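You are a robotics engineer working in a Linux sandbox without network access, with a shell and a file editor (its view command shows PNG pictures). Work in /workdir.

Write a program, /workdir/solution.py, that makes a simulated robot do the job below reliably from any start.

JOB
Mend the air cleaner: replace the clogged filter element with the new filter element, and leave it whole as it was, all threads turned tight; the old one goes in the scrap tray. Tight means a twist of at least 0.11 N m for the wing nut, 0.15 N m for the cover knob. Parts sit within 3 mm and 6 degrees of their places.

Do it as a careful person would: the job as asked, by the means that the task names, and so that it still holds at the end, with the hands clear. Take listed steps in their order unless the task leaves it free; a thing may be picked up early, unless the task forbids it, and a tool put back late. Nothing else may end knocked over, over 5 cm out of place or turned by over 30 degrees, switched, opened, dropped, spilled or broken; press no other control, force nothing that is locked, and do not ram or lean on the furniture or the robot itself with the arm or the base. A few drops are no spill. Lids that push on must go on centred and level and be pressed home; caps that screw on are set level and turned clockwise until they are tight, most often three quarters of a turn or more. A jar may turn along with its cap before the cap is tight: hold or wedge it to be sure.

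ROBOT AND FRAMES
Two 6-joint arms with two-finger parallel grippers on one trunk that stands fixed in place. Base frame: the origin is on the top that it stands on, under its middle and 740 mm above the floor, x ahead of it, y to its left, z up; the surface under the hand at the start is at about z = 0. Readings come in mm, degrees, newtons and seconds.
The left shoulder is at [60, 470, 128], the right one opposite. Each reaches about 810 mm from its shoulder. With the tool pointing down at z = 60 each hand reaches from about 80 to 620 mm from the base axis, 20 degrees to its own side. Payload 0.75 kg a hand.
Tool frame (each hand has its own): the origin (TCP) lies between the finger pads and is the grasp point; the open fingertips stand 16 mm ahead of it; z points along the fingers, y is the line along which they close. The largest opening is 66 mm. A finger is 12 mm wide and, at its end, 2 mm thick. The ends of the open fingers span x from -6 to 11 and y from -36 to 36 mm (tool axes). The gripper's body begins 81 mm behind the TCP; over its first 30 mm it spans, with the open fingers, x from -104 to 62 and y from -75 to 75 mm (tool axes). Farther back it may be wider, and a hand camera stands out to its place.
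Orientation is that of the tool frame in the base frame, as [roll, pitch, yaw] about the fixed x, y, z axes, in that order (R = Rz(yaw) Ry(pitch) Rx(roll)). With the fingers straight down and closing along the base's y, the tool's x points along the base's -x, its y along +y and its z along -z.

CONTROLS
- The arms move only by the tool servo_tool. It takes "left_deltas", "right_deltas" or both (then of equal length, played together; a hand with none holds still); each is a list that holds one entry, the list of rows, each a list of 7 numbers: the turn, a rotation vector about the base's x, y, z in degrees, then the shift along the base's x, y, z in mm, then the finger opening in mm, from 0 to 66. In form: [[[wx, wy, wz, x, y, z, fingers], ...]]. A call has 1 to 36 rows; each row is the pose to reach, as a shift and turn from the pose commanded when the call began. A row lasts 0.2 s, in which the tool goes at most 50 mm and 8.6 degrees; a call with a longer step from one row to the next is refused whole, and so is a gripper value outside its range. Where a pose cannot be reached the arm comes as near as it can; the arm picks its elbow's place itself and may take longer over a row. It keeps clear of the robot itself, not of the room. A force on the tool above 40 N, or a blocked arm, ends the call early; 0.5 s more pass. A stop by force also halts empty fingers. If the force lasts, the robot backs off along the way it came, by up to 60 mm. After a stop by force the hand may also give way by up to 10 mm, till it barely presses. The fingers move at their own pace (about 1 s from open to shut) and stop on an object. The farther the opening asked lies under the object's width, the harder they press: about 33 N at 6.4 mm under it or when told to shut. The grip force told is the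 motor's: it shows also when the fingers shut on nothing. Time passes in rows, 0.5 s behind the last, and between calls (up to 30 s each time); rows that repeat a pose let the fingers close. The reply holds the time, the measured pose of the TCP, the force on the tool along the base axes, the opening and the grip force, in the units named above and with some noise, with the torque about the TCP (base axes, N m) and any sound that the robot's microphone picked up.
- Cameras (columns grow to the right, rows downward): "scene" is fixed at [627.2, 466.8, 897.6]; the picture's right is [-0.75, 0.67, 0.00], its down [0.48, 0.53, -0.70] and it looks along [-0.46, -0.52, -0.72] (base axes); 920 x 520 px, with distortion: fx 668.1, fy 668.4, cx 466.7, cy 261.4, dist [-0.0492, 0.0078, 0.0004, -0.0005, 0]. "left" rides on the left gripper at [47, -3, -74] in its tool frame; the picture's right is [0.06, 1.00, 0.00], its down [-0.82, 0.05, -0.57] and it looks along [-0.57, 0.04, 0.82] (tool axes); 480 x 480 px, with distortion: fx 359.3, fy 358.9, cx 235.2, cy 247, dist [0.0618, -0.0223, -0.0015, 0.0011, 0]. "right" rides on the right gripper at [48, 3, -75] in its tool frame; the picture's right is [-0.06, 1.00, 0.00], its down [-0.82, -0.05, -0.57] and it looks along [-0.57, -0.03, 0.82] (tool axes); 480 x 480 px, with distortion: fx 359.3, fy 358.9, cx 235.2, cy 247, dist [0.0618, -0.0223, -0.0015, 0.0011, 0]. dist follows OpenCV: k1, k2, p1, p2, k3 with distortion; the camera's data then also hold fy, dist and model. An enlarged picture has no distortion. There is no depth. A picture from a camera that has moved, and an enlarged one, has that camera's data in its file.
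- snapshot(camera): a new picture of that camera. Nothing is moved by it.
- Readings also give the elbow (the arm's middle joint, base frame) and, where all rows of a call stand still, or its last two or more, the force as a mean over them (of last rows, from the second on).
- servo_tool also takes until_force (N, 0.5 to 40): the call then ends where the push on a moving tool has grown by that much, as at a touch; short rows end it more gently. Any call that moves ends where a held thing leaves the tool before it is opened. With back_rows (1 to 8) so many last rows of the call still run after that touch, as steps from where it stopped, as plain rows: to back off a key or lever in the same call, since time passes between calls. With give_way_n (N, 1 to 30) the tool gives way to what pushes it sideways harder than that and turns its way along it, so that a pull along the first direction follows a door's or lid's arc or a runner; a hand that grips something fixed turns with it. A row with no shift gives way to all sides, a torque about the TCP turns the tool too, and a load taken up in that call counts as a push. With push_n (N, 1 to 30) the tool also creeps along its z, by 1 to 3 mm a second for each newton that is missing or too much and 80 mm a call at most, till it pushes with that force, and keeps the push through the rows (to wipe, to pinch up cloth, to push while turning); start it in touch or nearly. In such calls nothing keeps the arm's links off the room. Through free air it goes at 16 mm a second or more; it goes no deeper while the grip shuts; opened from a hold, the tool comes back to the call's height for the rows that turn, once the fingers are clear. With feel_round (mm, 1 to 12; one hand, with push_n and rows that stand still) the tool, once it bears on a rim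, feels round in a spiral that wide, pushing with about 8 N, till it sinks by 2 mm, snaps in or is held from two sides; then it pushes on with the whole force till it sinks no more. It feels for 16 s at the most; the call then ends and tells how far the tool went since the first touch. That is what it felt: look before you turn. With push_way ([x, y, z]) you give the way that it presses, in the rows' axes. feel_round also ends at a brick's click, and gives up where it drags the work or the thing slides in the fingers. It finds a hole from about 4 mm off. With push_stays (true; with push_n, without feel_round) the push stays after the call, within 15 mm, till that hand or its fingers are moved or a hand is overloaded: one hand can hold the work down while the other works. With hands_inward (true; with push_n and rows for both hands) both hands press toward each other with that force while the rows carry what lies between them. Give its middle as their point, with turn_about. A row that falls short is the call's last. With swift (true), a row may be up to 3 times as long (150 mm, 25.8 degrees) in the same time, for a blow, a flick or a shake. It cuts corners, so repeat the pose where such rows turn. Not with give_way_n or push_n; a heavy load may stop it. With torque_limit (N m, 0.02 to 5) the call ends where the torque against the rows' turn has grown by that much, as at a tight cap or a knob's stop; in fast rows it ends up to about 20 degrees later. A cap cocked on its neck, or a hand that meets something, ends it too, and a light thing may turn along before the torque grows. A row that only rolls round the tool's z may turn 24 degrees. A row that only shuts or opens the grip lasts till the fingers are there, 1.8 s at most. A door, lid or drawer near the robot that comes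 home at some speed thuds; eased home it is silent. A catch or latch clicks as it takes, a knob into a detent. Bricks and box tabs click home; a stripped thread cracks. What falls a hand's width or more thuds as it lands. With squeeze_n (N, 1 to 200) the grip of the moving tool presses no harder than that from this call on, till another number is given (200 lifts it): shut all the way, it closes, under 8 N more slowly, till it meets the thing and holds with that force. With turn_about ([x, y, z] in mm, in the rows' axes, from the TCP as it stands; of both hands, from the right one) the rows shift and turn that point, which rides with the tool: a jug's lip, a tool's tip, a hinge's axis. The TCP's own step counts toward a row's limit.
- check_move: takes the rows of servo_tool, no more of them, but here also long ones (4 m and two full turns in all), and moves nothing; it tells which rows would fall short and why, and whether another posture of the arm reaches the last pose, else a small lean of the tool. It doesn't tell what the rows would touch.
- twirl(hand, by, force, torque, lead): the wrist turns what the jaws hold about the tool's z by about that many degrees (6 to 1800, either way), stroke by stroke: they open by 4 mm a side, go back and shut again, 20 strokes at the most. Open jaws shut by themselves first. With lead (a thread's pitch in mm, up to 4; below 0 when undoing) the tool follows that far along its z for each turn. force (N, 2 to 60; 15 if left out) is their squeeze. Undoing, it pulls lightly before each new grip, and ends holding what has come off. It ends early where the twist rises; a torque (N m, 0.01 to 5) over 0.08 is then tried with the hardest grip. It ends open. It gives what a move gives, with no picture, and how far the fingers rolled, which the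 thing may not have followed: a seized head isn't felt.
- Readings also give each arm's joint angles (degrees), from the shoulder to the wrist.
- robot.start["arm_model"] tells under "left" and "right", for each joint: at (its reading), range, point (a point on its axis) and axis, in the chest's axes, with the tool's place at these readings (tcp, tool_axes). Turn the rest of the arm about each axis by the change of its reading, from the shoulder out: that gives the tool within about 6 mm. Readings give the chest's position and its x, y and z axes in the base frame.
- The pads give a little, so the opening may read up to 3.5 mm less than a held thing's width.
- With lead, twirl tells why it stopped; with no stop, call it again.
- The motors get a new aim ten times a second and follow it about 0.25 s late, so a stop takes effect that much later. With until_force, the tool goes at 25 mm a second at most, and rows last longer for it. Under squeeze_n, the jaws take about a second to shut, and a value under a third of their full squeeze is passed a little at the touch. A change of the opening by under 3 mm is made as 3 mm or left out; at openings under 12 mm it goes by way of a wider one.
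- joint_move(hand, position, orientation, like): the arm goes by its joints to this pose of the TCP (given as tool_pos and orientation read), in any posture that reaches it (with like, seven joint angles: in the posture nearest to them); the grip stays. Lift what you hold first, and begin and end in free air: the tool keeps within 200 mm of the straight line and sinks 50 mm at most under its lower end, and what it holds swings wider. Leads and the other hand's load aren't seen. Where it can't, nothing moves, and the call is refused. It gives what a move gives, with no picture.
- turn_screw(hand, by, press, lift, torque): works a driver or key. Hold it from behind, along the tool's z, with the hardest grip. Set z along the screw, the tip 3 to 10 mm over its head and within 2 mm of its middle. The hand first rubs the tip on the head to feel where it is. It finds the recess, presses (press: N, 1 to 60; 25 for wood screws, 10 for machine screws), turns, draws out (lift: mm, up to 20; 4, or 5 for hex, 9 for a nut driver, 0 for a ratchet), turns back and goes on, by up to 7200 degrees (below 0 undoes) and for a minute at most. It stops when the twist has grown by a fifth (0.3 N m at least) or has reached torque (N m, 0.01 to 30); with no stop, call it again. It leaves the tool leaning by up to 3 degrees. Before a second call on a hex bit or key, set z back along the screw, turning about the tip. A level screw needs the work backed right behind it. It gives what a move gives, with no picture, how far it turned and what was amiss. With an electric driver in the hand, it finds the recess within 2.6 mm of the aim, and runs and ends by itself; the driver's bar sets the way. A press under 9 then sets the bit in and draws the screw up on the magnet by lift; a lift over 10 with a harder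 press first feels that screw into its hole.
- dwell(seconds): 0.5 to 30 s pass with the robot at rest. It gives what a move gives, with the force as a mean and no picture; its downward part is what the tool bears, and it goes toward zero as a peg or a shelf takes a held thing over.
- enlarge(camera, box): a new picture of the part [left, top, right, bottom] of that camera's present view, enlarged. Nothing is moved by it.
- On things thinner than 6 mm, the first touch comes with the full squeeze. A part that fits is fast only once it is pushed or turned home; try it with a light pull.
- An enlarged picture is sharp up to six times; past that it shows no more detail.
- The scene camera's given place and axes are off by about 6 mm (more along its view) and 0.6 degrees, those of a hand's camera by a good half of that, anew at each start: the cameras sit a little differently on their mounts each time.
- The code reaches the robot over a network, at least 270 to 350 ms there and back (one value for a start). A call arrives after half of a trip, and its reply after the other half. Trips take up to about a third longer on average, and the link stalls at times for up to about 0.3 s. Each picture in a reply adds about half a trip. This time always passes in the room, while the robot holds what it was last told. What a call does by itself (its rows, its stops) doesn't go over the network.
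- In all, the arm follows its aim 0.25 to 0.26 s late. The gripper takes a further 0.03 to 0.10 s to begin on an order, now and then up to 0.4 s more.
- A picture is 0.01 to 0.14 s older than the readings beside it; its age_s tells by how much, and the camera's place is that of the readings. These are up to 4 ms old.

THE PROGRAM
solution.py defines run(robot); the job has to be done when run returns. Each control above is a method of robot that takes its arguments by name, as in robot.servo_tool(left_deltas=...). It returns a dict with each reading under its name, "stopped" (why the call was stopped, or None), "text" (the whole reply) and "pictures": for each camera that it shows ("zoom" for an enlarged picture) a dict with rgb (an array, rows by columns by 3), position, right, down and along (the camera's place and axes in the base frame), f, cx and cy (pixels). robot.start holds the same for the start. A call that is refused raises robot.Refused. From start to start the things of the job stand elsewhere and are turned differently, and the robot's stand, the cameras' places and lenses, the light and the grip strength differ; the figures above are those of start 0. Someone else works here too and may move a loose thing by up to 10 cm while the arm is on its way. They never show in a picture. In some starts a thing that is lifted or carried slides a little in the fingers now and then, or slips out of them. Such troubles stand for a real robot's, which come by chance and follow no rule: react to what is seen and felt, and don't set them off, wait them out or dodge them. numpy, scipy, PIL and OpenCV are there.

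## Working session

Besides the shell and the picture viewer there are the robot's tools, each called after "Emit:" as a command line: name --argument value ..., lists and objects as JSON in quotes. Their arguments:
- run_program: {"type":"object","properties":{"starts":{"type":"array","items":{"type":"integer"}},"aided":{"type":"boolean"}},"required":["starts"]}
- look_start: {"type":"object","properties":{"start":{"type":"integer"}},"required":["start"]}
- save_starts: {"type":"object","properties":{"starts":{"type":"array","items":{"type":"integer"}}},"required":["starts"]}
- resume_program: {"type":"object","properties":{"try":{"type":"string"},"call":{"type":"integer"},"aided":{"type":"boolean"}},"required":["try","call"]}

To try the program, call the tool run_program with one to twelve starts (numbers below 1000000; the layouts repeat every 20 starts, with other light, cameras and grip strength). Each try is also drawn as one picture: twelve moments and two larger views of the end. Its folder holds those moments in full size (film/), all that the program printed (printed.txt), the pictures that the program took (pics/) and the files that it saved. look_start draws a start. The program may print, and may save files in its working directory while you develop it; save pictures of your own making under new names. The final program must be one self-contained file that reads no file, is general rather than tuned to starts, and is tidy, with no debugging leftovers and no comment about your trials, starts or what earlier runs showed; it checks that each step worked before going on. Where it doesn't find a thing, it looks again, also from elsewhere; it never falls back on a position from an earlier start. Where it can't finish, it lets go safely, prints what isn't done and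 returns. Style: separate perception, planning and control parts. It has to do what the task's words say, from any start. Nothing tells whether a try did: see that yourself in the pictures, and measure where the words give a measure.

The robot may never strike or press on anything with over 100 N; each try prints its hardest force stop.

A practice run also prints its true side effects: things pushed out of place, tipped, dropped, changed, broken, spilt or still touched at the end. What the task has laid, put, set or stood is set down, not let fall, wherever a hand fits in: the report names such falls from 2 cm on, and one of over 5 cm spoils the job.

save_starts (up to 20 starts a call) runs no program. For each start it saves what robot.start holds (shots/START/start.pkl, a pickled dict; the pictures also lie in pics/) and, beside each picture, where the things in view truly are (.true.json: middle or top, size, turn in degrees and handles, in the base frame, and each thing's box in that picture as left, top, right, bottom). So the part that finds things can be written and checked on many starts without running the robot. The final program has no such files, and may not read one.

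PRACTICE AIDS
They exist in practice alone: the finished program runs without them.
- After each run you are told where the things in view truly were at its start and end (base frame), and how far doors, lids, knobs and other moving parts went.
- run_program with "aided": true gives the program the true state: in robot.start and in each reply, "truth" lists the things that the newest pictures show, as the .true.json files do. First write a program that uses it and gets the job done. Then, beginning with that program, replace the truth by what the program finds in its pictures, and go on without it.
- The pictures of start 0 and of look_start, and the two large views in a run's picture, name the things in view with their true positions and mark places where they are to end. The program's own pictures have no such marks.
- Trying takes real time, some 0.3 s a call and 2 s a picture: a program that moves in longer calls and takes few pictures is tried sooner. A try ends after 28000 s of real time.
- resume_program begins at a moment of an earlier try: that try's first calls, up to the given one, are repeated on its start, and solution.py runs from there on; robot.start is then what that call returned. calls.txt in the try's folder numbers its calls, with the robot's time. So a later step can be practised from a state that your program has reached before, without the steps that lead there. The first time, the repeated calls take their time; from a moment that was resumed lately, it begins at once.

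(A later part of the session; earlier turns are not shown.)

View /tmp/a.png

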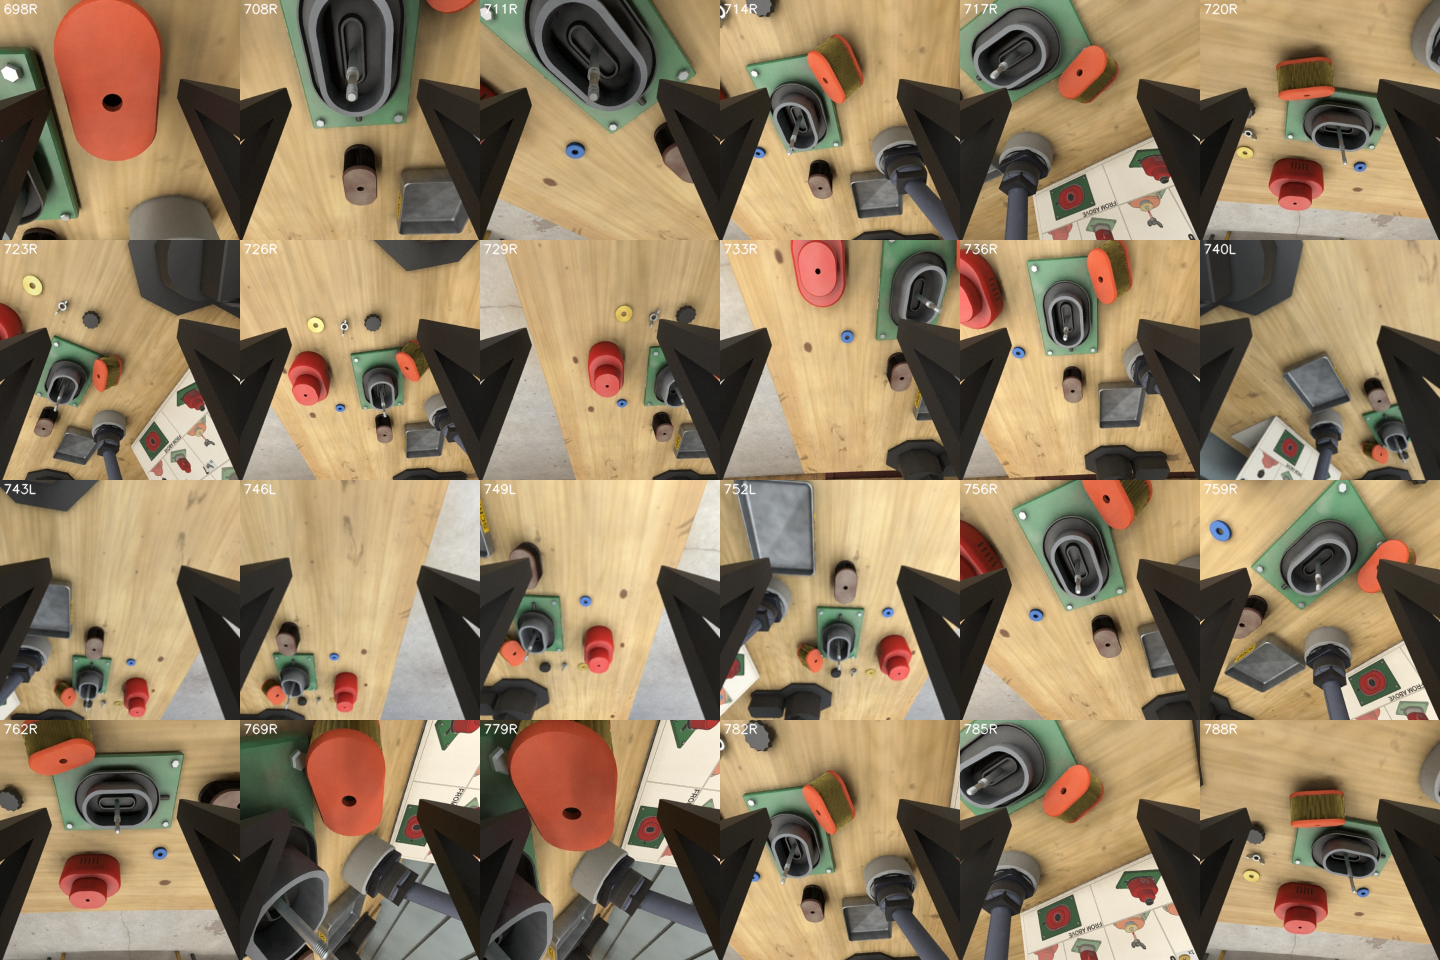

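```bash
cd /workdir; ls; ls src dev old; wc -l src/*.py; cat dev/build.sh
```

```text
__pycache__
dev
dev.txt
old
pics
runs
shots
solution.py
src
start0
dev:
build.sh
dv.py
e.py
e1.py
e2.py
fl.sh
geo.py
hook.py
kin.py
lg.sh
lib0.py
m_crowd.py
m_drop.py
m_job.py
m_near.py
m_slip.py
m_slip2.py
m_slip3.py
m_slipc.py
m_survey.py
mont.py
plate0.py
replay.py
s4.py
show.sh
slip.py
slip2.py
sub.py
t_band.py
t_clean.py
t_col.py
t_col2.py
t_col3.py
t_conv.py
t_creep.py
t_creep2.py
t_creep3.py
t_ease.py
t_el.py
t_end.py
t_err.py
t_err2.py
t_est.py
t_fall.py
t_fall2.py
t_fall3.py
t_false.py
t_find.py
t_fing.py
t_fing2.py
t_first.py
t_fric.py
t_gl.py
t_grip.py
t_ins.py
t_lk.py
t_map.py
t_marg.py
t_moved.py
t_nut.py
t_nut2.py
t_nut3.py
t_nut4.py
t_nut5.py
t_nut6.py
t_plot.py
t_rec.py
t_reg.py
t_res.py
t_room.py
t_room3.py
t_sag.py
t_see.py
t_shape.py
t_sheet.py
t_sl.py
t_sl2.py
t_sl3.py
t_slide.py
t_st.py
t_steps.py
t_sur.py
t_tip.py
t_tray.py
t_wind.py
t_wind2.py
tr.sh
x1.py
x10.py
x11.py
x2.py
x3.py
x4.py
x5.py
x6.py
x7.py
x8.py
x9.py

old:
final_041.py
final_057.py
sol027.py
src_027
src_030
src_033
src_037
src_039
src_046
src_048
src_050
src_052
src_053
src_054
src_056
src_ctx3a
src_ctx3b

src:
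a_head.py
b_shapes.py
c_vision.py
d_plan.py
e_chain.py
f_arm.py
g_job.py
z_run.py
   96 src/a_head.py
  157 src/b_shapes.py
  374 src/c_vision.py
  149 src/d_plan.py
   48 src/e_chain.py
  329 src/f_arm.py
  634 src/g_job.py
   10 src/z_run.py
 1797 total
cd /workdir; cat src/[a-y]_*.py "$@" > solution.py
```

```bash
cd /workdir; cat src/d_plan.py
```

```text
# ======================================================================
# Planning: free room on the bench
# ======================================================================

CELL = 5
CORNER = np.array([-300, -750])


def hand_boxes(opening):
    """The room that a hand needs: least x, greatest x, half width (hand's axes) and height of the underside."""
    return [(-10, 10, opening / 2 + 8, -17), (-17, 15, opening / 2 + 18, 5), (-28, 24, opening / 2 + 34, 30),
            (20, 85, 32, 55), (-108, 60, 78, 76)]


def spiral(count):
    """The sideways offset of each further try at a hole."""
    return 0.8 * np.sqrt(count) * along(137.5 * count)


def bench_opening(part):
    return min(66.0, part.width + 24)


class Bench:
    """The poses of the things on the bench, and a map of where bare wood has been seen."""

    def __init__(self):
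        self.cells = np.moveaxis(np.mgrid[:200, :300], 0, -1) * CELL + CORNER
        self.bare = np.zeros(self.cells.shape[:2], bool)
        self.covered, self.blocked = np.zeros_like(self.bare), np.zeros_like(self.bare)
        self.places = {}

    def _cells_under(self, view, mask):
        """The cells that the marked pixels of a view show, without specks."""
        points = np.c_[self.cells.reshape(-1, 2), np.zeros(self.bare.size)]
        pixels = view.pixels(points).astype(np.float32).reshape(self.cells.shape)
        marked = cv2.remap(mask.astype(np.float32), pixels, None, cv2.INTER_LINEAR) > 0.5
        steep = np.linalg.norm(self.cells - view.camera[:2, 3], axis=2) < 1.8 * view.camera[2, 3]
        return cv2.morphologyEx((marked & steep).astype(np.uint8), cv2.MORPH_OPEN, np.ones((3, 3))) > 0

    def _footprint(self, points):
        mask = np.zeros(self.bare.shape, np.uint8)
        cv2.fillConvexPoly(mask, cv2.convexHull(np.round((points[:, :2] - CORNER)[:, ::-1] / CELL).astype(np.int32)), 1)
        return mask

    def _pieces(self, without=()):
        return [piece for thing, where in self.places.items() if thing not in without
                for piece in placed(thing.shape, where)]

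    def add_view(self, view):
        self.bare |= self._cells_under(view, view.likeness("wood")) & ~self.blocked

    def block(self, cells):
        self.blocked |= cells
        self.bare &= ~cells

    def surprises(self, view, position):
        """The cells around a position that were bare but now show something that is not on the map."""
        unknown = (view.likeness("wood") < 0.5) & ~view.hidden & (view.paint(self._pieces([RESERVED]), 10) < 0)
        return self._cells_under(view, unknown) & self.bare & (np.linalg.norm(self.cells - position[:2], axis=2) < 120)

    def put(self, thing, where):
        """Note where a thing has been seen, if it has. The bench counts as bare under it and right around it."""
        if where is not None:
            self.places[thing] = where
            self.covered |= cv2.dilate(self._footprint(carried(where, corners_of(thing.shape))), np.ones((9, 9))) > 0

    def obstacles(self, *without):
        """Points (x, y, height) of the things. Where no bare wood has been seen, a steep bank is taken to rise."""
        bare = cv2.morphologyEx((self.bare | self.covered).astype(np.uint8), cv2.MORPH_CLOSE, np.ones((7, 7)))
        heights = np.where(bare, 0.0, 90 + 2 * CELL * cv2.distanceTransform(1 - bare, cv2.DIST_L2, 3))
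        for piece in self._pieces(without):
            heights = np.maximum(heights, self._footprint(piece.points) * piece.points[:, 2].max())
        return np.c_[self.cells[heights > 0], heights[heights > 0]]


def clearance(obstacles, hand, boxes):
    """The least sideways distance from the boxes of a hand to the points that lie higher than their undersides."""
    x, y, z = carried(inverse(hand), obstacles[np.abs(obstacles[:, :2] - hand[:2, 3]).max(axis=1) < 180]).T
    return min(np.min(np.maximum.reduce([low - x, x - high, np.abs(y) - half])[-z > underside], initial=60.0)
               for low, high, half, underside in boxes)


def footing(part, where):
    """What a grip has to follow of a part's pose: not the yaw of a round part, nor a tilt that shows poorly."""
    if part.bulky and tilt_of(where) > 4:
        return where
    return upright(where[:3, 3], yaw_of(where) if part.period >= 180 else 0)


def plan_grip(obstacles, arm, part, where, wanted, leans):
    """The hand's pose for a part: as clear as can be, near the wanted heading, and leaning only where it has to."""
    near = obstacles[(np.abs(obstacles[:, :2] - where[:2, 3]).max(axis=1) < 200) & (obstacles[:, 2] > where[2, 3] + 3)]
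    layers = np.vstack([np.minimum(near[near[:, 2] > z], [np.inf, np.inf, z + 15]) for z in range(0, 220, 15)])
    choices = []
    for spin, lean in product((0, 180) if part.period >= 180 else wanted + np.arange(-180, 180, 15), leans):
        tips = footing(part, where) @ downward([0, 0, part.hold - FINGERTIPS + abs(lean) / 15], spin)
        hand = tips @ pose(axes=turn([0, lean, 0])) @ pose([0, 0, -FINGERTIPS])
        free = min(15.0, clearance(layers, hand, hand_boxes(bench_opening(part))))
        merit = free + 4 * min(0, free - 2) - abs(wrapped(heading_of(hand) - wanted)) / 30 - 14 * (lean != 0)
        choices.append((merit, hand))
    hands = [hand for _, hand in sorted(choices, key=lambda choice: -choice[0]) if abs(arm.twist(hand)) < 160]
    return next((hand for hand in hands if can_come_to(arm, part, hand)), hands[0])


def backed_off(hand, part, distance):
    """The pose from which the hand comes to a grip: along the sides of a bulky part, else from straight above."""
    return hand @ pose([0, 0, -distance]) if part.bulky else nudged(hand, [0, 0, distance])


def can_come_to(arm, part, hand):
    return arm.at_ease(hand) and arm.at_ease(backed_off(hand, part, 60))


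def plan_release(arm, where, heading):
    """The hand's pose for setting the held part down. A small part rights itself, so the hand stays upright for it."""
    hand = arm.pose_for(where, heading)
    return hand if arm.part.bulky else downward(hand[:3, 3], heading_of(hand))


def can_take(arm, part, position, margin=0):
    top = position + [0, 0, part.hold + 66]
    return arm.reach_left(top) > margin and norm((top - arm.shoulder)[:2]) > 130 + 10 * margin


def plan_place(obstacles, arms, part, heading, near):
    """A roomy place for a part, close to a point, where each of the arms can take it."""
    length, width, _ = np.ptp(corners_of(part.shape), axis=0)
    room = 60 if part.height > 60 else 35
    outline = [(-length / 2, length / 2, width / 2, -np.inf)]
    positions = np.array([[x, y, 0.0] for x in range(40, 500, 10) for y in range(-400, 401, 10)])
    best, best_score = None, -np.inf
    for position in positions[np.argsort(np.linalg.norm(positions - near, axis=1))]:
        distance = norm(position - near)
        if -distance < best_score:
            break
        if not all(can_take(arm, part, position, 8) for arm in arms):
            continue
        hands = [downward(position + [0, 0, part.hold], arm.facing(position, heading)) for arm in arms]
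        free = min(clearance(obstacles, hand, hand_boxes(bench_opening(part))) for hand in hands)
        apart = clearance(obstacles, hands[0], outline)
        score = 20 * min(0, free - 15) + 8 * min(0, apart - room) - distance
        if free > 0 and apart > 8 and score > best_score:
            best, best_score = upright(position, heading), score
    if best is None:
        raise Trouble(f"there is no room for the {part.name}")
    return best
```

```bash
cd /workdir; cat src/g_job.py
```

```text
# ======================================================================
# The job
# ======================================================================

CLEAR_HEIGHT = 140.0
NOT_HOME = 3.0  # a part that sits higher than this over its seat has not gone on


class Workplace:
    """Takes the two arms about the bench and keeps track of what lies where."""

    def __init__(self, robot):
        self.robot = robot
        self.arms = [Arm(robot, side) for side in ("left", "right")]
        self.bench = Bench()
        self.busy = None  # the arm that is out over the bench
        self.setbacks = 0  # in the present step; after each, a round part is taken from another side
        self.arm = self.cleaner = self.axis = self.heading = None

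    # ---- Moving about ----

    def other(self, arm):
        return self.arms[arm is self.arms[0]]

    @staticmethod
    def station(arm, ahead, inward, swing):
        side = np.sign(arm.shoulder[1])
        return downward(arm.shoulder + [ahead, -side * inward, 170], -side * swing)

    def withdraw(self, arm):
        """Take a hand to its own side of the bench."""
        self.fly(arm, self.station(arm, 160, 90, 45))
        self.busy = None

    def fly(self, arm, hand, opening=None):
        """Go to a pose by way of a height at which the hand and its load clear everything."""
        if self.busy is self.other(arm):
            self.withdraw(self.busy)
        self.busy, start = arm, arm.hand
        height = CLEAR_HEIGHT + (arm.part.hold if arm.part else 25)
        route = []
        if norm((hand - start)[:2, 3]) > 15 or abs(arm.twist(hand) - arm.twist(start)) > 15:
            route = [arm.within_reach(nudged(end, [0, 0, height - end[2, 3]]))
                     for end in (start, hand) if end[2, 3] < height - 2]
        arm.travel(*route, hand, opening=None if arm.part else opening)
        arm.anchor()

    def approach(self, arm, hand, height, opening=None):
        self.fly(arm, nudged(hand, [0, 0, height + 21]), opening)
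        arm.hover(hand, height)

    # ---- Looking about ----

    def view_from(self, arm, hand):
        self.fly(arm, arm.within_reach(hand), 66)
        view = arm.look()
        if arm.part:
            view.hide(placed(arm.part.shape, arm.load), 20)
        return view

    def view_of(self, arm, where, swing=0):
        """A view from above of a place on the bench."""
        heading = arm.bearing(where[:3, 3]) + swing
        return self.view_from(arm, downward(np.r_[where[:2, 3], 220] - 65 * along(heading), heading))

    def lookouts(self, arm):
        """Views of an arm's half of the bench."""
        for station in ((110, 80, 120), (130, 80, 85), (280, 90, 90), (250, 300, 90), (90, 270, 90)):
            yield self.view_from(arm, self.station(arm, *station))

    def first_views(self):
        yield View(self.robot.snapshot(camera="scene")["pictures"]["scene"])
        for arm in self.arms:
            yield from self.lookouts(arm)

    def views_around(self, arm, where):
        for swing in (0, 70, -70):
            yield self.view_of(arm, where, swing)

    def search_views(self, arm, near):
        yield from self.views_around(arm, near)
        for each in (arm, self.other(arm)):
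            yield from self.lookouts(each)

    def survey(self):
        """Find the things, choose the arm that works on the cleaner and learn the errors of both arms."""
        for arm in self.arms:
            self.withdraw(arm)
        cleaner = spare = None
        for view in self.first_views():
            cleaner = find(view, CLEANER, spread=LOOSELY) if cleaner is None else cleaner
            spare = find(view, NEW_ELEMENT, spread=LOOSELY) if spare is None else spare
            if cleaner is not None and spare is not None:
                break
        else:
            raise Trouble("the air cleaner or the new filter element is nowhere to be seen")
        self.axis = cleaner[:3, 3] * [1, 1, 0]
        self.cleaner = upright(self.axis, yaw_of(cleaner))
        self.arm = max(self.arms, key=lambda arm: min(arm.reach_left(self.axis), arm.reach_left(spare[:3, 3])))
        self.heading = self.arm.facing(self.axis, yaw_of(cleaner))
        self.bench.put(CLEANER, self.cleaner)
        self.bench.put(OPEN_CLEANER, self.cleaner)
        self.bench.put(NEW_ELEMENT, spare)
        for arm in (self.other(self.arm), self.arm):
            self.calibrate(arm)
            for view in self.lookouts(arm):
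                self.bench.add_view(view)
                for thing in (NEW_ELEMENT, TRAY):
                    self.bench.put(thing, find(view, thing, self.bench.places.get(thing)))
        self.bench.places[POST] = pose(self.arm.errors[6:9])
        if TRAY not in self.bench.places and self.take_stock(self.other(self.arm), self.cleaner, [TRAY]):
            raise Trouble("the scrap tray is nowhere to be seen")

    def calibrate(self, arm):
        """Look at the cleaner from several sides and fit the arm's errors to how it shows."""
        ahead, side = arm.facing(self.axis, self.heading), np.sign(arm.shoulder[1])
        posts = [(0, 110, 215), (25, 180, 185), (-25, 170, 185)]
        if arm is self.arm:
            posts += [(-45, 45, 190), (0, 20, 172), (70, 25, 185), (120, 40, 185), (155, 20, 172)]
        sightings = []
        for swing, back, z in posts:
            heading = ahead + side * swing
            view = self.view_from(arm, downward(self.axis - back * along(heading) + [0, 0, z], heading))
            radius = 15 if len(sightings) > 1 else 70
            seen = locate(view, CLEANER.shape, self.cleaner, radius, 0 if sightings else 30, LOOSELY)
            if convincing(seen):
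                sightings.append((arm.angles, self.cleaner @ inverse(seen.pose) @ arm.hand))
                arm.fit_errors(sightings)
                view.camera = arm.hand @ arm.mount
                self.bench.add_view(view)
        if len(sightings) < 0.6 * len(posts):
            raise Trouble(f"the {arm.side} hand's camera does not make out the air cleaner")

    def loose_things(self):
        return [thing for thing in (TRAY, *PARTS) if thing in self.bench.places]

    def take_stock(self, arm, near, things):
        """Look around a place, then over the whole bench, till these things are found. Returns those that are not."""
        for view in self.search_views(arm, near):
            found = {thing: find(view, thing, self.bench.places.get(thing, near)) for thing in things}
            for thing, where in found.items():
                self.bench.put(thing, where)
            self.bench.add_view(view)
            things = [thing for thing in things if found[thing] is None]
            if not things:
                break
        return things

    def checked(self, arm, plan):
        """Plan a place on the bench and look at it; plan anew if something has been moved there."""
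        for _ in range(3):
            where = plan()
            view = self.view_of(arm, where)
            if not self.bench.surprises(view, where[:3, 3]).any():
                return where
            for thing in self.loose_things():
                last = self.bench.places[thing]
                seen = find(view, thing, last)
                if seen is not None and 5 < norm((seen - last)[:2, 3]) < 130:
                    self.bench.put(thing, seen)
            self.bench.block(self.bench.surprises(view, where[:3, 3]))
        return plan()

    def see_on_bench(self, view, thing):
        """The pose of a thing, which is sought where it was last seen and else anywhere in the view."""
        last = self.bench.places[thing]
        seen = locate(view, thing.shape, last, 12, thing.period)
        as_expected = seen.contrast > 0.65 and seen.support > 0.4 and norm((seen.pose - last)[:3, 3]) < 3
        where = seen.pose if as_expected or convincing(seen) else find(view, thing, last)
        if where is None:
            raise Trouble(f"the {thing.name} is not where it was")
        self.bench.put(thing, where)
        return where

    def see_held(self, arm):
        """Measure how the held part lies in the fingers. Tells whether that is anything like it should."""
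        part, view = arm.part, arm.look()
        if norm(arm.load[:2, 3] - self.axis[:2]) < 10:
            view.hide(self.stud_over(part, arm.load[2, 3]))
        for rocking in (3, 0.3):  # a slight lean shows too poorly to be believed
            seen = locate(view, part.shape, arm.load, 6, 0 if part.bulky else min(part.period, 72),
                          (3, 1, 2, 0.3, rocking, 1 if part.bulky else 6))
            if norm(gap(arm.load, seen.pose)[3:5]) > (1.8 if part is NEW_ELEMENT else 4):
                break
        if convincing(seen):
            arm.held = inverse(arm.hand) @ seen.pose
        return convincing(seen)

    def stud_over(self, part, z):
        """What sticks out of a part that sits at that height."""
        return placed(stud(z + (8 if part is NUT else part.height)), self.cleaner)

    # ---- Picking up and putting down ----

    def grip_at(self, arm, part, where):
        heading = arm.facing(self.axis, self.heading) + (part.period < 180) * (0, 45, -45)[self.setbacks % 3]
        obstacles = self.bench.obstacles(part, RESERVED, CLEANER if COVER in self.bench.places else None)
        return plan_grip(obstacles, arm, part, where, heading, [0] if arm.part else [0, -22, 22])

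    def pick(self, arm, part):
        """Take a part from where it lies."""
        for _ in range(5):
            aim = self.grip_at(arm, part, self.bench.places[part])
            grip = inverse(footing(part, self.bench.places[part])) @ aim
            self.approach(arm, backed_off(aim, part, 40), 0, bench_opening(part))
            hand = footing(part, self.see_on_bench(arm.look(), part)) @ grip
            if norm(gap(aim, hand)[:3]) < 8 and abs(gap(aim, hand)[5]) < 10:
                break
        else:
            raise Trouble(f"the hand does not get over the {part.name}")
        if part.bulky and tilt_of(hand) > 12:
            arm.go_straight(backed_off(hand, part, 15))
            arm.shift(hand)
        elif arm.glide(backed_off(hand, part, 6), longest=9) > 0:
            raise Trouble(f"the fingers ran into something at the {part.name}")
        else:
            arm.settle(nudged(hand, [0, 0, -2 if part is WASHER else 0]), 6 if part in SCRAP else 3)
        where = self.see_on_bench(arm.look(), part)
        ahead, aside, below = (inverse(arm.hand) @ footing(part, where) @ grip)[:3, 3]
        if abs(ahead) > (10 if part in SCRAP else 4) or abs(aside) > 4 or below > 4:
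            raise Trouble(f"the fingers are not around the {part.name}")
        arm.grasp(part, where)
        del self.bench.places[part]
        arm.rise(40)

    def set_down(self, arm, where):
        """Stand the held part at a place and let go of it."""
        part = arm.part
        heading = heading_of(self.grip_at(arm, part, where))
        self.approach(arm, plan_release(arm, where, heading), 20)
        lies_well = self.see_held(arm)
        hand = plan_release(arm, where, heading)
        if lies_well and arm.glide(nudged(hand, [0, 0, 7])) > 7:
            raise Trouble(f"something is in the way of the {part.name}")
        arm.glide(nudged(hand, [0, 0, -8]), longest=3, force=3.5)
        self.bench.put(part, upright([*arm.load[:2, 3], where[2, 3]], yaw_of(arm.load)))
        arm.release(bench_opening(part))
        arm.rise(40)
        self.see_on_bench(arm.look(), part)

    def taker_of(self, part):
        """The arm that takes a part from the bench to where it is to end."""
        if part in SCRAP:
            return max(self.arms, key=lambda arm: arm.reach_left(self.bench.places[TRAY][:3, 3]))
        return self.arm

    def room_for(self, arm, part):
        """A place near the cleaner where an arm can put a part down for the arm that is to take it."""
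        obstacles = self.bench.obstacles(RESERVED if part in SCRAP else None)
        if self.taker_of(part) is arm:
            return plan_place(obstacles, [arm], part, self.heading, self.axis - 60 * along(self.heading))
        return plan_place(obstacles, self.arms, part, self.heading, self.axis * [1, 0, 0])

    def park(self, arm):
        plan = partial(self.room_for, arm, arm.part)
        self.set_down(arm, plan() if arm.part.bulky else self.checked(arm, plan))


class Job(Workplace):
    """The work on the cleaner's stud, and the order of the steps."""

    def __init__(self, robot):
        super().__init__(robot)
        self.raised = dict.fromkeys(PARTS, 0.0)  # how far above its seat a part sits while it is on the stud
        self.homes = {}  # where each part showed on the stud, seen from the hand that was about to take it
        self.dodge = np.zeros(2)  # how far the new element is aimed away from where it has caught on the sleeve
        self.to_do = ([("take off", self.remove, part) for part in (KNOB, COVER, NUT, WASHER, SEAL, OLD_ELEMENT)]
                      + [("fit", self.install, part) for part in (NEW_ELEMENT, SEAL, WASHER, NUT, COVER, KNOB)]
                      + [("scrap", self.scrap, OLD_ELEMENT)])

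    # ---- Seeing parts on the stud ----

    def height_of(self, part):
        return part.seat + max(0.0, self.raised[part])

    def sight_on_stud(self, view, part, z):
        """The pose of a part that is taken to sit on the stud at that height, and how far off that it shows."""
        seen = locate(view, part.shape, nudged(self.cleaner, [0, 0, z]), 4, 0 if part.bulky else part.period,
                      (1.5, 1.5, 1.5, 0.5, 0.5, 4))
        return seen.pose, norm(seen.pose[:3, 3] - self.axis - [0, 0, z]) if convincing(seen) else np.inf

    def see_on_stud(self, part):
        view = self.arm.look()
        view.hide(self.stud_over(part, self.height_of(part)))
        where, miss = self.sight_on_stud(view, part, self.height_of(part))
        if miss > 5:
            raise Trouble(f"the {part.name} is not in its place")
        return where

    def seek_on_stud(self, part):
        """Tells whether a part is on the stud at any height, and notes that height."""
        expected = self.height_of(part)
        for swing in (0, 40):
            heading = self.heading + swing * np.sign(self.arm.shoulder[1])
            z = max(STUD_TIP + 12, expected + part.hold + 35)
            view = self.view_from(self.arm, downward(self.axis + [0, 0, z], heading))
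            view.hide(self.stud_over(part, expected))
            miss, z = self.sight_on_stud(view, part, expected)[1], expected
            if miss > 3:
                others = np.arange(part.seat, STUD_TIP - part.bore + 3, 6)
                miss, z = min([(miss - 1, z)] + [(self.sight_on_stud(view, part, z)[1], z) for z in others])
            if miss < 4:
                self.raised[part] = z - part.seat
                return True
        return False

    def see_sleeve(self):
        for back, z in ((15, 125), (35, 145), (50, 170)):
            view = self.view_from(self.arm, downward(self.axis - back * along(self.heading) + [0, 0, z], self.heading))
< truncated lines 312-314 >
....3, 0.3, 5))
            if convincing(seen):
                return seen.pose
        raise Trouble("the foam sleeve is not in its place")

    def centre_sleeve(self):
        """Slide the loose sleeve to the middle if it is off. Returns the place for the element that goes into it."""
        arm, z = self.arm, SLEEVE_TOP + 5
        middle = np.mean([self.homes.get(part, self.cleaner)[:2, 3] for part in (WASHER, SEAL, OLD_ELEMENT)], axis=0)
        for allowed in (1.2, 1.2, 1.4, 1.6, 2.0, 2.5):
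            sleeve = self.see_sleeve()
            offset, skew = sleeve[:2, 3] - middle, wrapped(yaw_of(sleeve) - self.heading, 180)
            if norm(offset) < allowed and abs(skew) < 2.5:
                return upright([*(middle + 0.8 * offset + self.dodge), 0], yaw_of(sleeve))
            hand = downward([*sleeve[:2, 3], z], self.heading + skew)
            self.approach(arm, hand, 20, 66)
            if arm.glide(hand, longest=5) > 3:
                raise Trouble("the fingers ran into something at the foam sleeve")
            arm.trim(hand)
            arm.grip(53)
            arm.shift(downward([*middle, z], self.heading))
            arm.grip(66)
            arm.rise(40)
        raise Trouble("the foam sleeve does not stay in the middle")

    # ---- Off the stud and onto it ----

    def over_stud(self, part, heading):
        return downward(self.axis + [0, 0, self.height_of(part) + part.hold], heading)

    def grasp_on_stud(self, part):
        """Take hold of a part that lies loose on the stud."""
        arm, hand = self.arm, self.over_stud(part, self.heading)
        self.approach(arm, hand, 28, part.opening)
        hand[:2, 3] = (hand[:2, 3] + self.see_on_stud(part)[:2, 3]) / 2
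        arm.glide(nudged(hand, [0, 0, 7]))
        if arm.glide(hand, longest=3.5) > 3:
            raise Trouble(f"the fingers ran into something at the {part.name}")
        arm.relax()
        where = self.see_on_stud(part)
        self.homes.setdefault(part, where)
        arm.grasp(part, upright([*where[:2, 3], self.height_of(part)], yaw_of(where)))

    def lift_off(self, arm):
        """Draw the held part up off the stud, if it is on it. Tells whether it is free."""
        if norm(arm.load[:2, 3] - self.axis[:2]) > 15 or arm.load[2, 3] > STUD_TIP + 6:
            return True
        top = nudged(arm.hand, [0, 0, STUD_TIP + 9 - arm.load[2, 3]])
        for count in range(7):
            aim = nudged(top, spiral(count))
            if count:
                arm.glide(nudged(aim, [0, 0, arm.hand[2, 3] - top[2, 3] - 4]), longest=2.5, force=3)
            if arm.glide(aim, longest=8, force=10) < 3:
                return True
        return False

    def slide_on(self, part, heading, home):
        """Lower the held part over the stud, feeling round in a spiral wherever it catches."""
        arm, level, count = self.arm, STUD_TIP - part.bore, 0
        self.raised[part] = THREAD_LENGTH if part in TIGHT else 0.0
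        rest = self.height_of(part)
        enough = rest + NOT_HOME * (2 if part is NUT else 1)
        arm.nose = part.hold if part is NEW_ELEMENT else 0.0

        def hand(z):
            return arm.pose_for(upright(np.r_[home[:2, 3], z] + spiral(count), yaw_of(home)), heading)

        for _ in range(24):
            error, reached = gap(arm.hand, hand(level)), np.inf
            if norm(error[:2]) < 4 and norm(error[3:]) < 2.2:
                arm.glide(hand(level + 4), longest=4.5)
                arm.trim(hand(level + 4))
                arm.glide(hand(rest - 5), longest=3.5, force=4)
                reached = arm.load[2, 3]
                if reached > enough:
                    level, count = reached, (count + 1) % 9 if reached > level - 4 else 0
                    arm.glide(hand(level + 7.5), longest=9, force=10)
            elif part is NEW_ELEMENT and level < SLEEVE_TOP + 5:
                self.dodge += np.clip(8 * arm.load[:2, 2], -0.7, 0.7)  # it swings toward the end that has caught
                raise Trouble(f"the {part.name} catches on the foam sleeve")
            else:
                level = STUD_TIP - part.bore
                self.lift_off(arm)
                self.approach(arm, hand(level), 13)
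            if not self.see_held(arm):
                raise Trouble(f"the {part.name} lies askew in the fingers")
            if max(reached, arm.load[2, 3] - NOT_HOME) <= enough:
                return
        raise Trouble(f"the {part.name} does not go on")

    # ---- Threads ----

    def sweep(self):
        """The least and greatest heading of a screwing stroke. They keep the wrist off its stops and the post."""
        bearing = self.arm.bearing(self.axis)
        middle = bearing - np.clip(bearing, -65, 65)
        return middle - 90, middle + 90

    def sweep_heading(self):
        return self.arm.bearing(self.axis) + self.arm.twist(self.arm.hand)

    def grasp_to_turn(self, part, way):
        """Take a fresh hold of the knob or the nut, to turn it anticlockwise (way 1) or clockwise (-1)."""
        arm, start = self.arm, self.sweep()[way < 0]
        hand = self.over_stud(part, start)
        if norm((hand - arm.hand)[:3, 3]) > 15 or arm.opening != part.opening:
            self.approach(arm, hand, 14, part.opening)
        else:
            arm.travel(nudged(hand, [0, 0, 12]), pace=20)
        where = upright(self.axis + [0, 0, self.height_of(part)], start)
        if part is NUT:
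            wings = yaw_of(self.see_on_stud(NUT))
            heading = start + way * np.clip((way * (wings - start) + 35) % 180 - 35, -10, 120)
            hand, where = self.over_stud(part, heading), upright(where[:3, 3], wings)
            if abs(heading - start) > 8:
                arm.travel(nudged(hand, [0, 0, 16]), pace=20)
            arm.grip(23)
        if arm.glide(hand, longest=4) > 3.5:
            raise Trouble(f"the fingers ran into something at the {part.name}")
        if arm.hand[2, 3] < hand[2, 3] - 2.5:
            arm.glide(hand, longest=4)
        arm.grasp(part, where)

    def follows_pull(self):
        return self.arm.glide(nudged(self.arm.hand, [0, 0, 5]), longest=2, force=5) == 0

    def unscrew(self, part):
        """Turn a part until it comes free, and keep hold of it."""
        arm = self.arm
        for _ in range(24):
            self.grasp_to_turn(part, 1)
            angle = self.sweep()[1] - self.sweep_heading()
            if not arm.roll(self.axis, angle, PITCH * angle / 360, pace=15):
                raise Trouble(f"the hand was stopped while it turned the {part.name}")
            self.raised[part] = min(self.raised[part] + PITCH * angle / 360, THREAD_LENGTH)
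            if self.raised[part] > 4.4 and self.follows_pull():
                return
            arm.release(part.opening)
            if part not in self.homes and self.raised[part] > 2.5:
                self.homes[part] = self.see_on_stud(part)
        raise Trouble(f"the {part.name} does not come off")

    def screw_tight(self, part):
        """Turn a part down its thread stroke by stroke, until the twist shows that it is tight."""
        arm, (end, _) = self.arm, self.sweep()
        while self.raised[part] > -3 * PITCH:
            fresh = arm.part is not None
            if not fresh:
                self.grasp_to_turn(part, -1)
            start = self.sweep_heading()
            pace = 5 if self.raised[part] < 1.7 else 7.5 if fresh else 15
            angle = end - start
            ran = arm.roll(self.axis, angle, PITCH * angle / 360, 3 if fresh else 0, pace, torque_limit=0.12)
            tight = not ran and self.wind_up(part, end - 10)
            if fresh and part is KNOB and self.follows_pull():
                raise Trouble("the cover knob has not caught its thread")
            self.raised[part] -= PITCH * max(start - self.sweep_heading(), 30) / 360
            arm.release(part.opening)
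            if tight:
                return
        raise Trouble(f"the {part.name} does not get tight")

    def wind_up(self, part, end):
        """Turn on in small steps. Tells whether the twist came far over what counts as tight, or stayed well over."""
        firm_steps = 0
        for _ in range(50):
            if self.sweep_heading() < end:
                break
            excess = self.arm.wind(4) - TIGHT[part]
            firm_steps += excess > 0.1
            if excess > 0.19 or firm_steps == 8:
                return True
        return False

    # ---- The steps ----

    def move_to_room(self, part):
        """Take a part that lies awkwardly with whichever hand can, and stand it in a roomy place."""
        for arm in (self.arm, self.other(self.arm)):
            if can_come_to(arm, part, self.grip_at(arm, part, self.bench.places[part])):
                self.pick(arm, part)
                return self.free_hand(arm)
        raise Trouble(f"neither hand can take the {part.name} where it lies")

    def fetch(self, arm, part):
        """Take a part from the bench. If the arm cannot take it from straight above, it is first moved."""
        where = self.checked(arm, lambda: self.bench.places[part])
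        if not can_take(arm, part, where[:3, 3]) or tilt_of(self.grip_at(arm, part, where)) > 12:
            self.move_to_room(part)
        self.pick(arm, part)

    def remove(self, part):
        """Take a part off the cleaner and stand it on the bench."""
        if part in self.bench.places:
            return
        if part.bulky:
            self.checked(self.arm, partial(self.room_for, self.arm, part))
        if part in TIGHT:
            self.unscrew(part)
        else:
            self.grasp_on_stud(part)
        if not self.lift_off(self.arm):
            raise Trouble(f"the {part.name} sticks on the stud")
        self.park(self.arm)

    def install(self, part):
        """Put a part on the cleaner, tighten it if it has a thread, and see that it is home."""
        arm = self.arm
        if self.raised[part] > NOT_HOME:
            self.remove(part)
        if part in self.bench.places:
            home = self.centre_sleeve() if part is NEW_ELEMENT else self.homes.get(part, self.cleaner)
            self.fetch(arm, part)
            self.slide_on(part, self.sweep()[1] if part in TIGHT else self.heading, home)
        if part in TIGHT:
            self.screw_tight(part)
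        elif arm.part:
            arm.release(part.opening)
        arm.rise(25)
        if not self.seek_on_stud(part) or self.raised[part] > NOT_HOME:
            raise Trouble(f"the {part.name} has not gone home")

    def in_tray(self, part):
        """Look for the tray. Tells whether a part has been set down inside it."""
        arm = self.taker_of(part)
        if self.take_stock(arm, self.bench.places[TRAY], [TRAY]):
            raise Trouble("the scrap tray is nowhere to be seen")
        return np.all(np.abs((inverse(self.bench.places[TRAY]) @ self.bench.places[part])[:2, 3]) < 40)

    def scrap(self, part):
        """Stand a part in the tray, and see that it is in there."""
        for _ in range(3):
            if self.in_tray(part):
                return
            arm = self.taker_of(part)
            self.fetch(arm, part)
            self.set_down(arm, nudged(self.bench.places[TRAY], [0, 0, TRAY_FLOOR]))
        raise Trouble(f"the {part.name} does not get into the tray")

    # ---- Mishaps ----

    def free_hand(self, arm):
        """Put down whatever a hand holds, or leave it on the stud if it is fast there."""
        if arm.part and self.lift_off(arm):
            self.park(arm)
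        elif arm.opening == 0:
            arm.release(min(66.0, arm.width + 16))

    @staticmethod
    def let_go(arm):
        """Lower what a hand still holds till it rests on something, and open the fingers."""
        if arm.part:
            arm.glide(nudged(arm.hand, [0, 0, -arm.hand[2, 3]]), longest=5)
            arm.release(66)

    def seek(self, arm, part, near):
        """Find all that lies about, and with it a part that may have fallen. Returns the part in its present form."""
        forms = [form for form in PARTS if form.name == part.name]
        for form in forms:
            self.bench.places.pop(form, None)
        missing = self.take_stock(arm, near, list({*forms, *self.loose_things()}))
        for form in forms:
            if form not in missing:
                near = self.bench.places[form]
                if lies_flat(near) and norm((near - self.cleaner)[:2, 3]) > 120:  # else it may lie on the plate
                    return form
        for spot in (self.cleaner, near):
            views = list(self.views_around(self.arm, spot))
            for form in forms:
                where = find_fallen(views, form, spot)
                if where is not None:
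                    self.bench.put(form, where)
                    return form
        raise Trouble(f"the {part.name} is nowhere to be seen")

    def recover(self, part):
        """Free the hands, find out where the part is now, and move it to the bench if it lies awry."""
        arm = self.busy or self.arm
        near = self.bench.places.get(part, arm.hand)
        for each in (arm, self.other(arm)):
            self.free_hand(each)
        if part not in self.bench.places and self.seek_on_stud(part):
            if not part.bulky or self.raised[part] <= NOT_HOME:
                return
        form = self.seek(arm, part, near)
        where = self.bench.places[form]
        if form in SCRAP:
            self.to_do = [(verb, step, form if each is part else each) for verb, step, each in self.to_do]
        if norm((where - self.cleaner)[:2, 3]) < 2.5 and tilt_of(where) < 4:  # it is on the stud after all
            self.raised[form] = self.bench.places.pop(form)[2, 3] - form.seat
        elif not lies_flat(where):
            self.move_to_room(form)

    def do_next_step(self, tries=8):
        """Do the first step on the list. After a setback, take stock and begin it anew."""
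        for self.setbacks in range(tries):
            try:
                if self.setbacks:
                    self.recover(self.to_do[0][2])
                _, step, part = self.to_do[0]
                step(part)
                del self.to_do[0]
                return
            except Trouble:
                if self.setbacks == tries - 1:
                    raise

    def mend(self):
        self.survey()
        self.bench.places[RESERVED] = self.room_for(self.arm, OLD_ELEMENT)
        while self.to_do:
            self.do_next_step()

    def leave(self):
        """Let go safely and take both hands away."""
        for arm in sorted(self.arms, key=lambda arm: arm is not self.busy):
            for action in (self.free_hand, self.let_go, self.withdraw):
                try:
                    action(arm)
                except (Trouble, self.robot.Refused) as trouble:
                    print(f"While clearing the {arm.side} hand: {trouble}.")
```

```bash
cd /workdir; cat src/a_head.py src/b_shapes.py src/z_run.py
```

```text
"""Replace the clogged filter element of an air cleaner with a two-armed robot.

Lengths are in mm and angles in degrees. Poses are 4 x 4 matrices.
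"""
from collections import namedtuple
from functools import partial
from itertools import product

import cv2
import numpy as np
from scipy.optimize import least_squares
from scipy.spatial.transform import Rotation


class Trouble(Exception):
    """A step could not be done."""


# ======================================================================
# Geometry
# ======================================================================

def turn(vector):
    """Rotation matrix of a rotation vector."""
    return cv2.Rodrigues(np.radians(np.asarray(vector, float)))[0]


def turn_vector(matrix):
    return Rotation.from_matrix(matrix).as_rotvec(degrees=True)


def axes_of(directions):
    """Rotation matrix with these three rounded directions as its columns."""
    return Rotation.from_matrix(np.array(directions, float).T).as_matrix()


def pose(position=(0, 0, 0), axes=None):
    result = np.eye(4)
    result[:3, 3] = position
    if axes is not None:
        result[:3, :3] = axes
    return result


def upright(position, yaw=0.0):
    """Pose of a thing that stands level, with its long side along the yaw."""
    return pose(position, turn([0, 0, yaw]))


def downward(position, heading):
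    """Hand pose with the fingers straight down and the camera looking along the heading."""
    return pose(position, turn([0, 0, heading]) @ np.diag([-1.0, 1.0, -1.0]))


def inverse(a):
    return pose(-a[:3, 3] @ a[:3, :3], a[:3, :3].T)


def carried(a, points):
    return np.asarray(points, float) @ a[:3, :3].T + a[:3, 3]


def nudged(a, step):
    """The pose shifted by step[:3] and turned about its own origin by step[3:]."""
    step = np.asarray(step, float)
    axes = turn(step[3:]) @ a[:3, :3] if len(step) > 3 else a[:3, :3]
    return pose(a[:3, 3] + step[:3], axes)


def gap(a, b):
    """The step that takes pose a to pose b."""
    return np.r_[b[:3, 3] - a[:3, 3], turn_vector(b[:3, :3] @ a[:3, :3].T)]


def yaw_of(a):
    return np.degrees(np.arctan2(a[1, 0], a[0, 0]))


def heading_of(hand):
    return np.degrees(np.arctan2(-hand[1, 0], -hand[0, 0]))


def tilt_of(a):
    return np.degrees(np.arccos(min(1.0, abs(a[2, 2]))))


def wrapped(angle, period=360.0):
    return (angle + period / 2) % period - period / 2


def along(heading):
    return np.array([np.cos(np.radians(heading)), np.sin(np.radians(heading)), 0.0])


def norm(vector):
    return float(np.linalg.norm(vector))


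# ======================================================================
# Shapes of the things: convex pieces, listed from the bottom up, with the
# origin under the middle and x along the long side. A piece without a
# colour only hides what lies behind it.
# ======================================================================

Piece = namedtuple("Piece", "colour points")


def oval(length, width, z, centre=(0, 0)):
    """Level outline with half-round ends; a circle if length and width are equal."""
    angles = np.radians(np.r_[np.linspace(-90, 90, 17), np.linspace(90, 270, 17)])
    ends = np.repeat([1, -1], 17) * (length - width) / 2
    return np.c_[centre[0] + ends + width / 2 * np.cos(angles),
                 centre[1] + width / 2 * np.sin(angles), np.full(34, float(z))]


def oblong(length, width, z):
    return np.array([[i * length / 2, j * width / 2, z] for i, j in ((1, 1), (-1, 1), (-1, -1), (1, -1))], float)


def block(colour, length, width, low, high, bevel=0.0, outline=oval, **where):
    """A prism whose top and bottom edges are bevelled."""
    levels = ((low, bevel), (low + bevel, 0), (high - bevel, 0), (high, bevel))
    return Piece(colour, np.vstack([outline(length - 2 * cut, width - 2 * cut, z, **where) for z, cut in levels]))


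def face(colour, length, width, z):
    return Piece(colour, oval(length, width, z))


def placed(shape, where):
    return [Piece(piece.colour, carried(where, piece.points)) for piece in shape]


def plain(shape):
    return [Piece(None, piece.points) for piece in shape]


def corners_of(shape):
    return np.vstack([piece.points for piece in shape])


def middle_of(shape):
    """The point on the shape's axis at the height of what shows of it."""
    return np.array([0, 0, corners_of([piece for piece in shape if piece.colour])[:, 2].mean()])


def mirrored(piece, axis):
    return [piece, Piece(piece.colour, piece.points * (1 - 2 * np.eye(3)[axis]))]


FINGERTIPS = 16.2  # how far they stand ahead of the grasp point


def fingers(opening):
    """Both fingers in the hand's axes."""
    corners = np.array([[x, y, FINGERTIPS] for x in (5.7, -4.2) for y in (-0.1, 1.6)]
                       + [[x, y, -54] for x in (21.1, -25.5) for y in (4.9, 28.2)])
    return mirrored(Piece("black", corners + [0, opening / 2, 0]), 1)


def finger_roots(opening):
    corners = np.array([[x, y, z] for x in (24, -30) for y in (22, 60) for z in (-44, -60)])
    return mirrored(Piece(None, corners + [0, opening / 2, 0]), 1)


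def element(colour):
    return [block(None, 83, 45, 0, 41), block(colour, 83, 45, 41, 46, 0.9)]


def toppled_element():
    """The old element on its flat side."""
    shape = [block("sooty", 83, 45, 0, 5, 0.9), block("sooty", 80, 42, 5, 41), block("sooty", 83, 45, 41, 46, 0.9)]
    return placed(shape, pose([0, 23, 22.5], turn([90, 0, 0])))


def star_knob():
    levels = ((15.8, 4.4), (17.4, 7), (17.4, 18.4), (14.3, 22))
    return [block("dark grey", 18, 18, 0, 6)] + [
        Piece("dark grey", np.array([radius * along(phase + angle) + [0, 0, z]
                                     for radius, z in levels for angle in range(0, 360, 60)])) for phase in (0, 30)]


def wing_nut():
    """Its upright faces mirror what lies around, so only those that look up have a colour."""
    crest = [(4.5, 7.8), (13, 17.3), (17.7, 17.3)]
    sides, top = (np.array([[x, y, z] for x, z in profile for y in (-1.4, 1.4)])
                  for profile in (crest + [(19, 12), (7, 1)], crest))
    return ([block(None, 15.8, 15.8, 0, 7.8)] + mirrored(Piece(None, sides), 0)
            + [face("grey", 15.8, 15.8, 7.8), face("not grey", 8.8, 8.8, 7.8)] + mirrored(Piece("grey", top), 0))


PLATE = [block("green", 190, 120, 0, 10, 0.5, oblong)] + [
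    block("grey", 8.7, 8.7, 10, 16.5, 0.8, centre=(i * 83.1, j * 48.1)) for i in (1, -1) for j in (1, -1)
] + [block(None, 127, 84, 10, 30)]
STUD_TIP = 117.0
SLEEVE_TOP = 60.0
TRAY_FLOOR = 4.0


class Thing:
    """period is the turn after which it looks the same (0 if it is round); colour is what it is sought by."""

    def __init__(self, name, shape, period, colour=None):
        self.name, self.shape, self.period = name, shape, period
        self.height = corners_of(shape)[:, 2].max()
        self.colour = colour or next((piece.colour for piece in shape if piece.colour), None)


class Part(Thing):
    """A loose part of the cleaner.

    seat: the height of its underside on the cleaner; bore: how far above that its hole meets the stud;
    hold: the height of the hand above its underside; width, opening, squeeze: how it is gripped.
    """

    def __init__(self, name, shape, period, seat, bore, hold, width, opening, squeeze=200):
        super().__init__(name, shape, period)
        self.seat, self.bore, self.hold = seat, bore, hold
        self.width, self.opening, self.squeeze = width, opening, squeeze
        self.bulky = width > 40  # the fingers line up with its sides, and it blocks the hand's view


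KNOB = Part("cover knob", star_knob(), 30, seat=110, bore=0, hold=21, width=33, opening=50)
COVER = Part("cover", [block("red", 118.2, 76, 3, 49), block("red", 67.6, 52.6, 45, 84, 3.3)], 180,
             seat=26, bore=80, hold=78, width=51.5, opening=66)
NUT = Part("wing nut", wing_nut(), 180, seat=84, bore=0, hold=18.4, width=15, opening=50)
WASHER = Part("wide washer", [block("yellow", 34, 34, 0, 4, 0.5)], 0,
              seat=80, bore=0, hold=15, width=34, opening=52)
SEAL = Part("sealing washer", [block("blue", 27.5, 27.5, 0, 8, 0.9)], 0,
            seat=72, bore=0, hold=18.2, width=27, opening=44, squeeze=10)
OLD_ELEMENT = Part("clogged filter element", element("brown"), 180,
                   seat=26, bore=42, hold=53.5, width=44.6, opening=54)
NEW_ELEMENT = Part("new filter element", element("orange"), 180,
                   seat=26, bore=42, hold=53.5, width=44.6, opening=54)
TOPPLED_ELEMENT = Part(OLD_ELEMENT.name, toppled_element(), 180,
                       seat=26, bore=0, hold=47, width=45.6, opening=66)
PARTS = (KNOB, COVER, NUT, WASHER, SEAL, OLD_ELEMENT, NEW_ELEMENT, TOPPLED_ELEMENT)
SCRAP = (OLD_ELEMENT, TOPPLED_ELEMENT)  # the old element may go into the tray on its side if it has fallen over
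TIGHT = {NUT: 0.11, KNOB: 0.15}  # N m
PITCH, THREAD_LENGTH = 1.05, 6.8

SLEEVE = Thing("foam sleeve", [block(None, 96, 58, 0, 34), face("pale", 96, 58, 34), face("not pale", 85, 47, 34)], 180)
CLEANER = Thing("air cleaner", PLATE + placed(COVER.shape, pose([0, 0, COVER.seat]))
                + placed(KNOB.shape, pose([0, 0, KNOB.seat])), 180, "red")
OPEN_CLEANER = Thing("open air cleaner", plain(PLATE) + [
    block(None, 96, 58, 26, 72), block(None, 34, 34, 72, 84), block(None, 8, 8, 84, STUD_TIP)], 180)
TRAY = Thing("scrap tray", [block(None, 160, 120, 0, 30, 0, oblong), Piece("grey", oblong(158, 118, 30))], 180)
POST = Thing("post", [block(None, 90, 90, 0, 500)], 0)
RESERVED = Thing("room for the old element", plain(OLD_ELEMENT.shape), 180)


def stud(above):
    return [block(None, 6, 6, above, STUD_TIP)] if above < STUD_TIP else []


def run(robot):
    job = Job(robot)
    try:
        job.mend()
    except Exception as trouble:  # whatever it is, the hands have to let go safely
        print(f"Stopped: {trouble}.")
        print("Not done: " + "; ".join(f"{verb} the {part.name}" for verb, _, part in job.to_do) + ".")
    job.leave()
```

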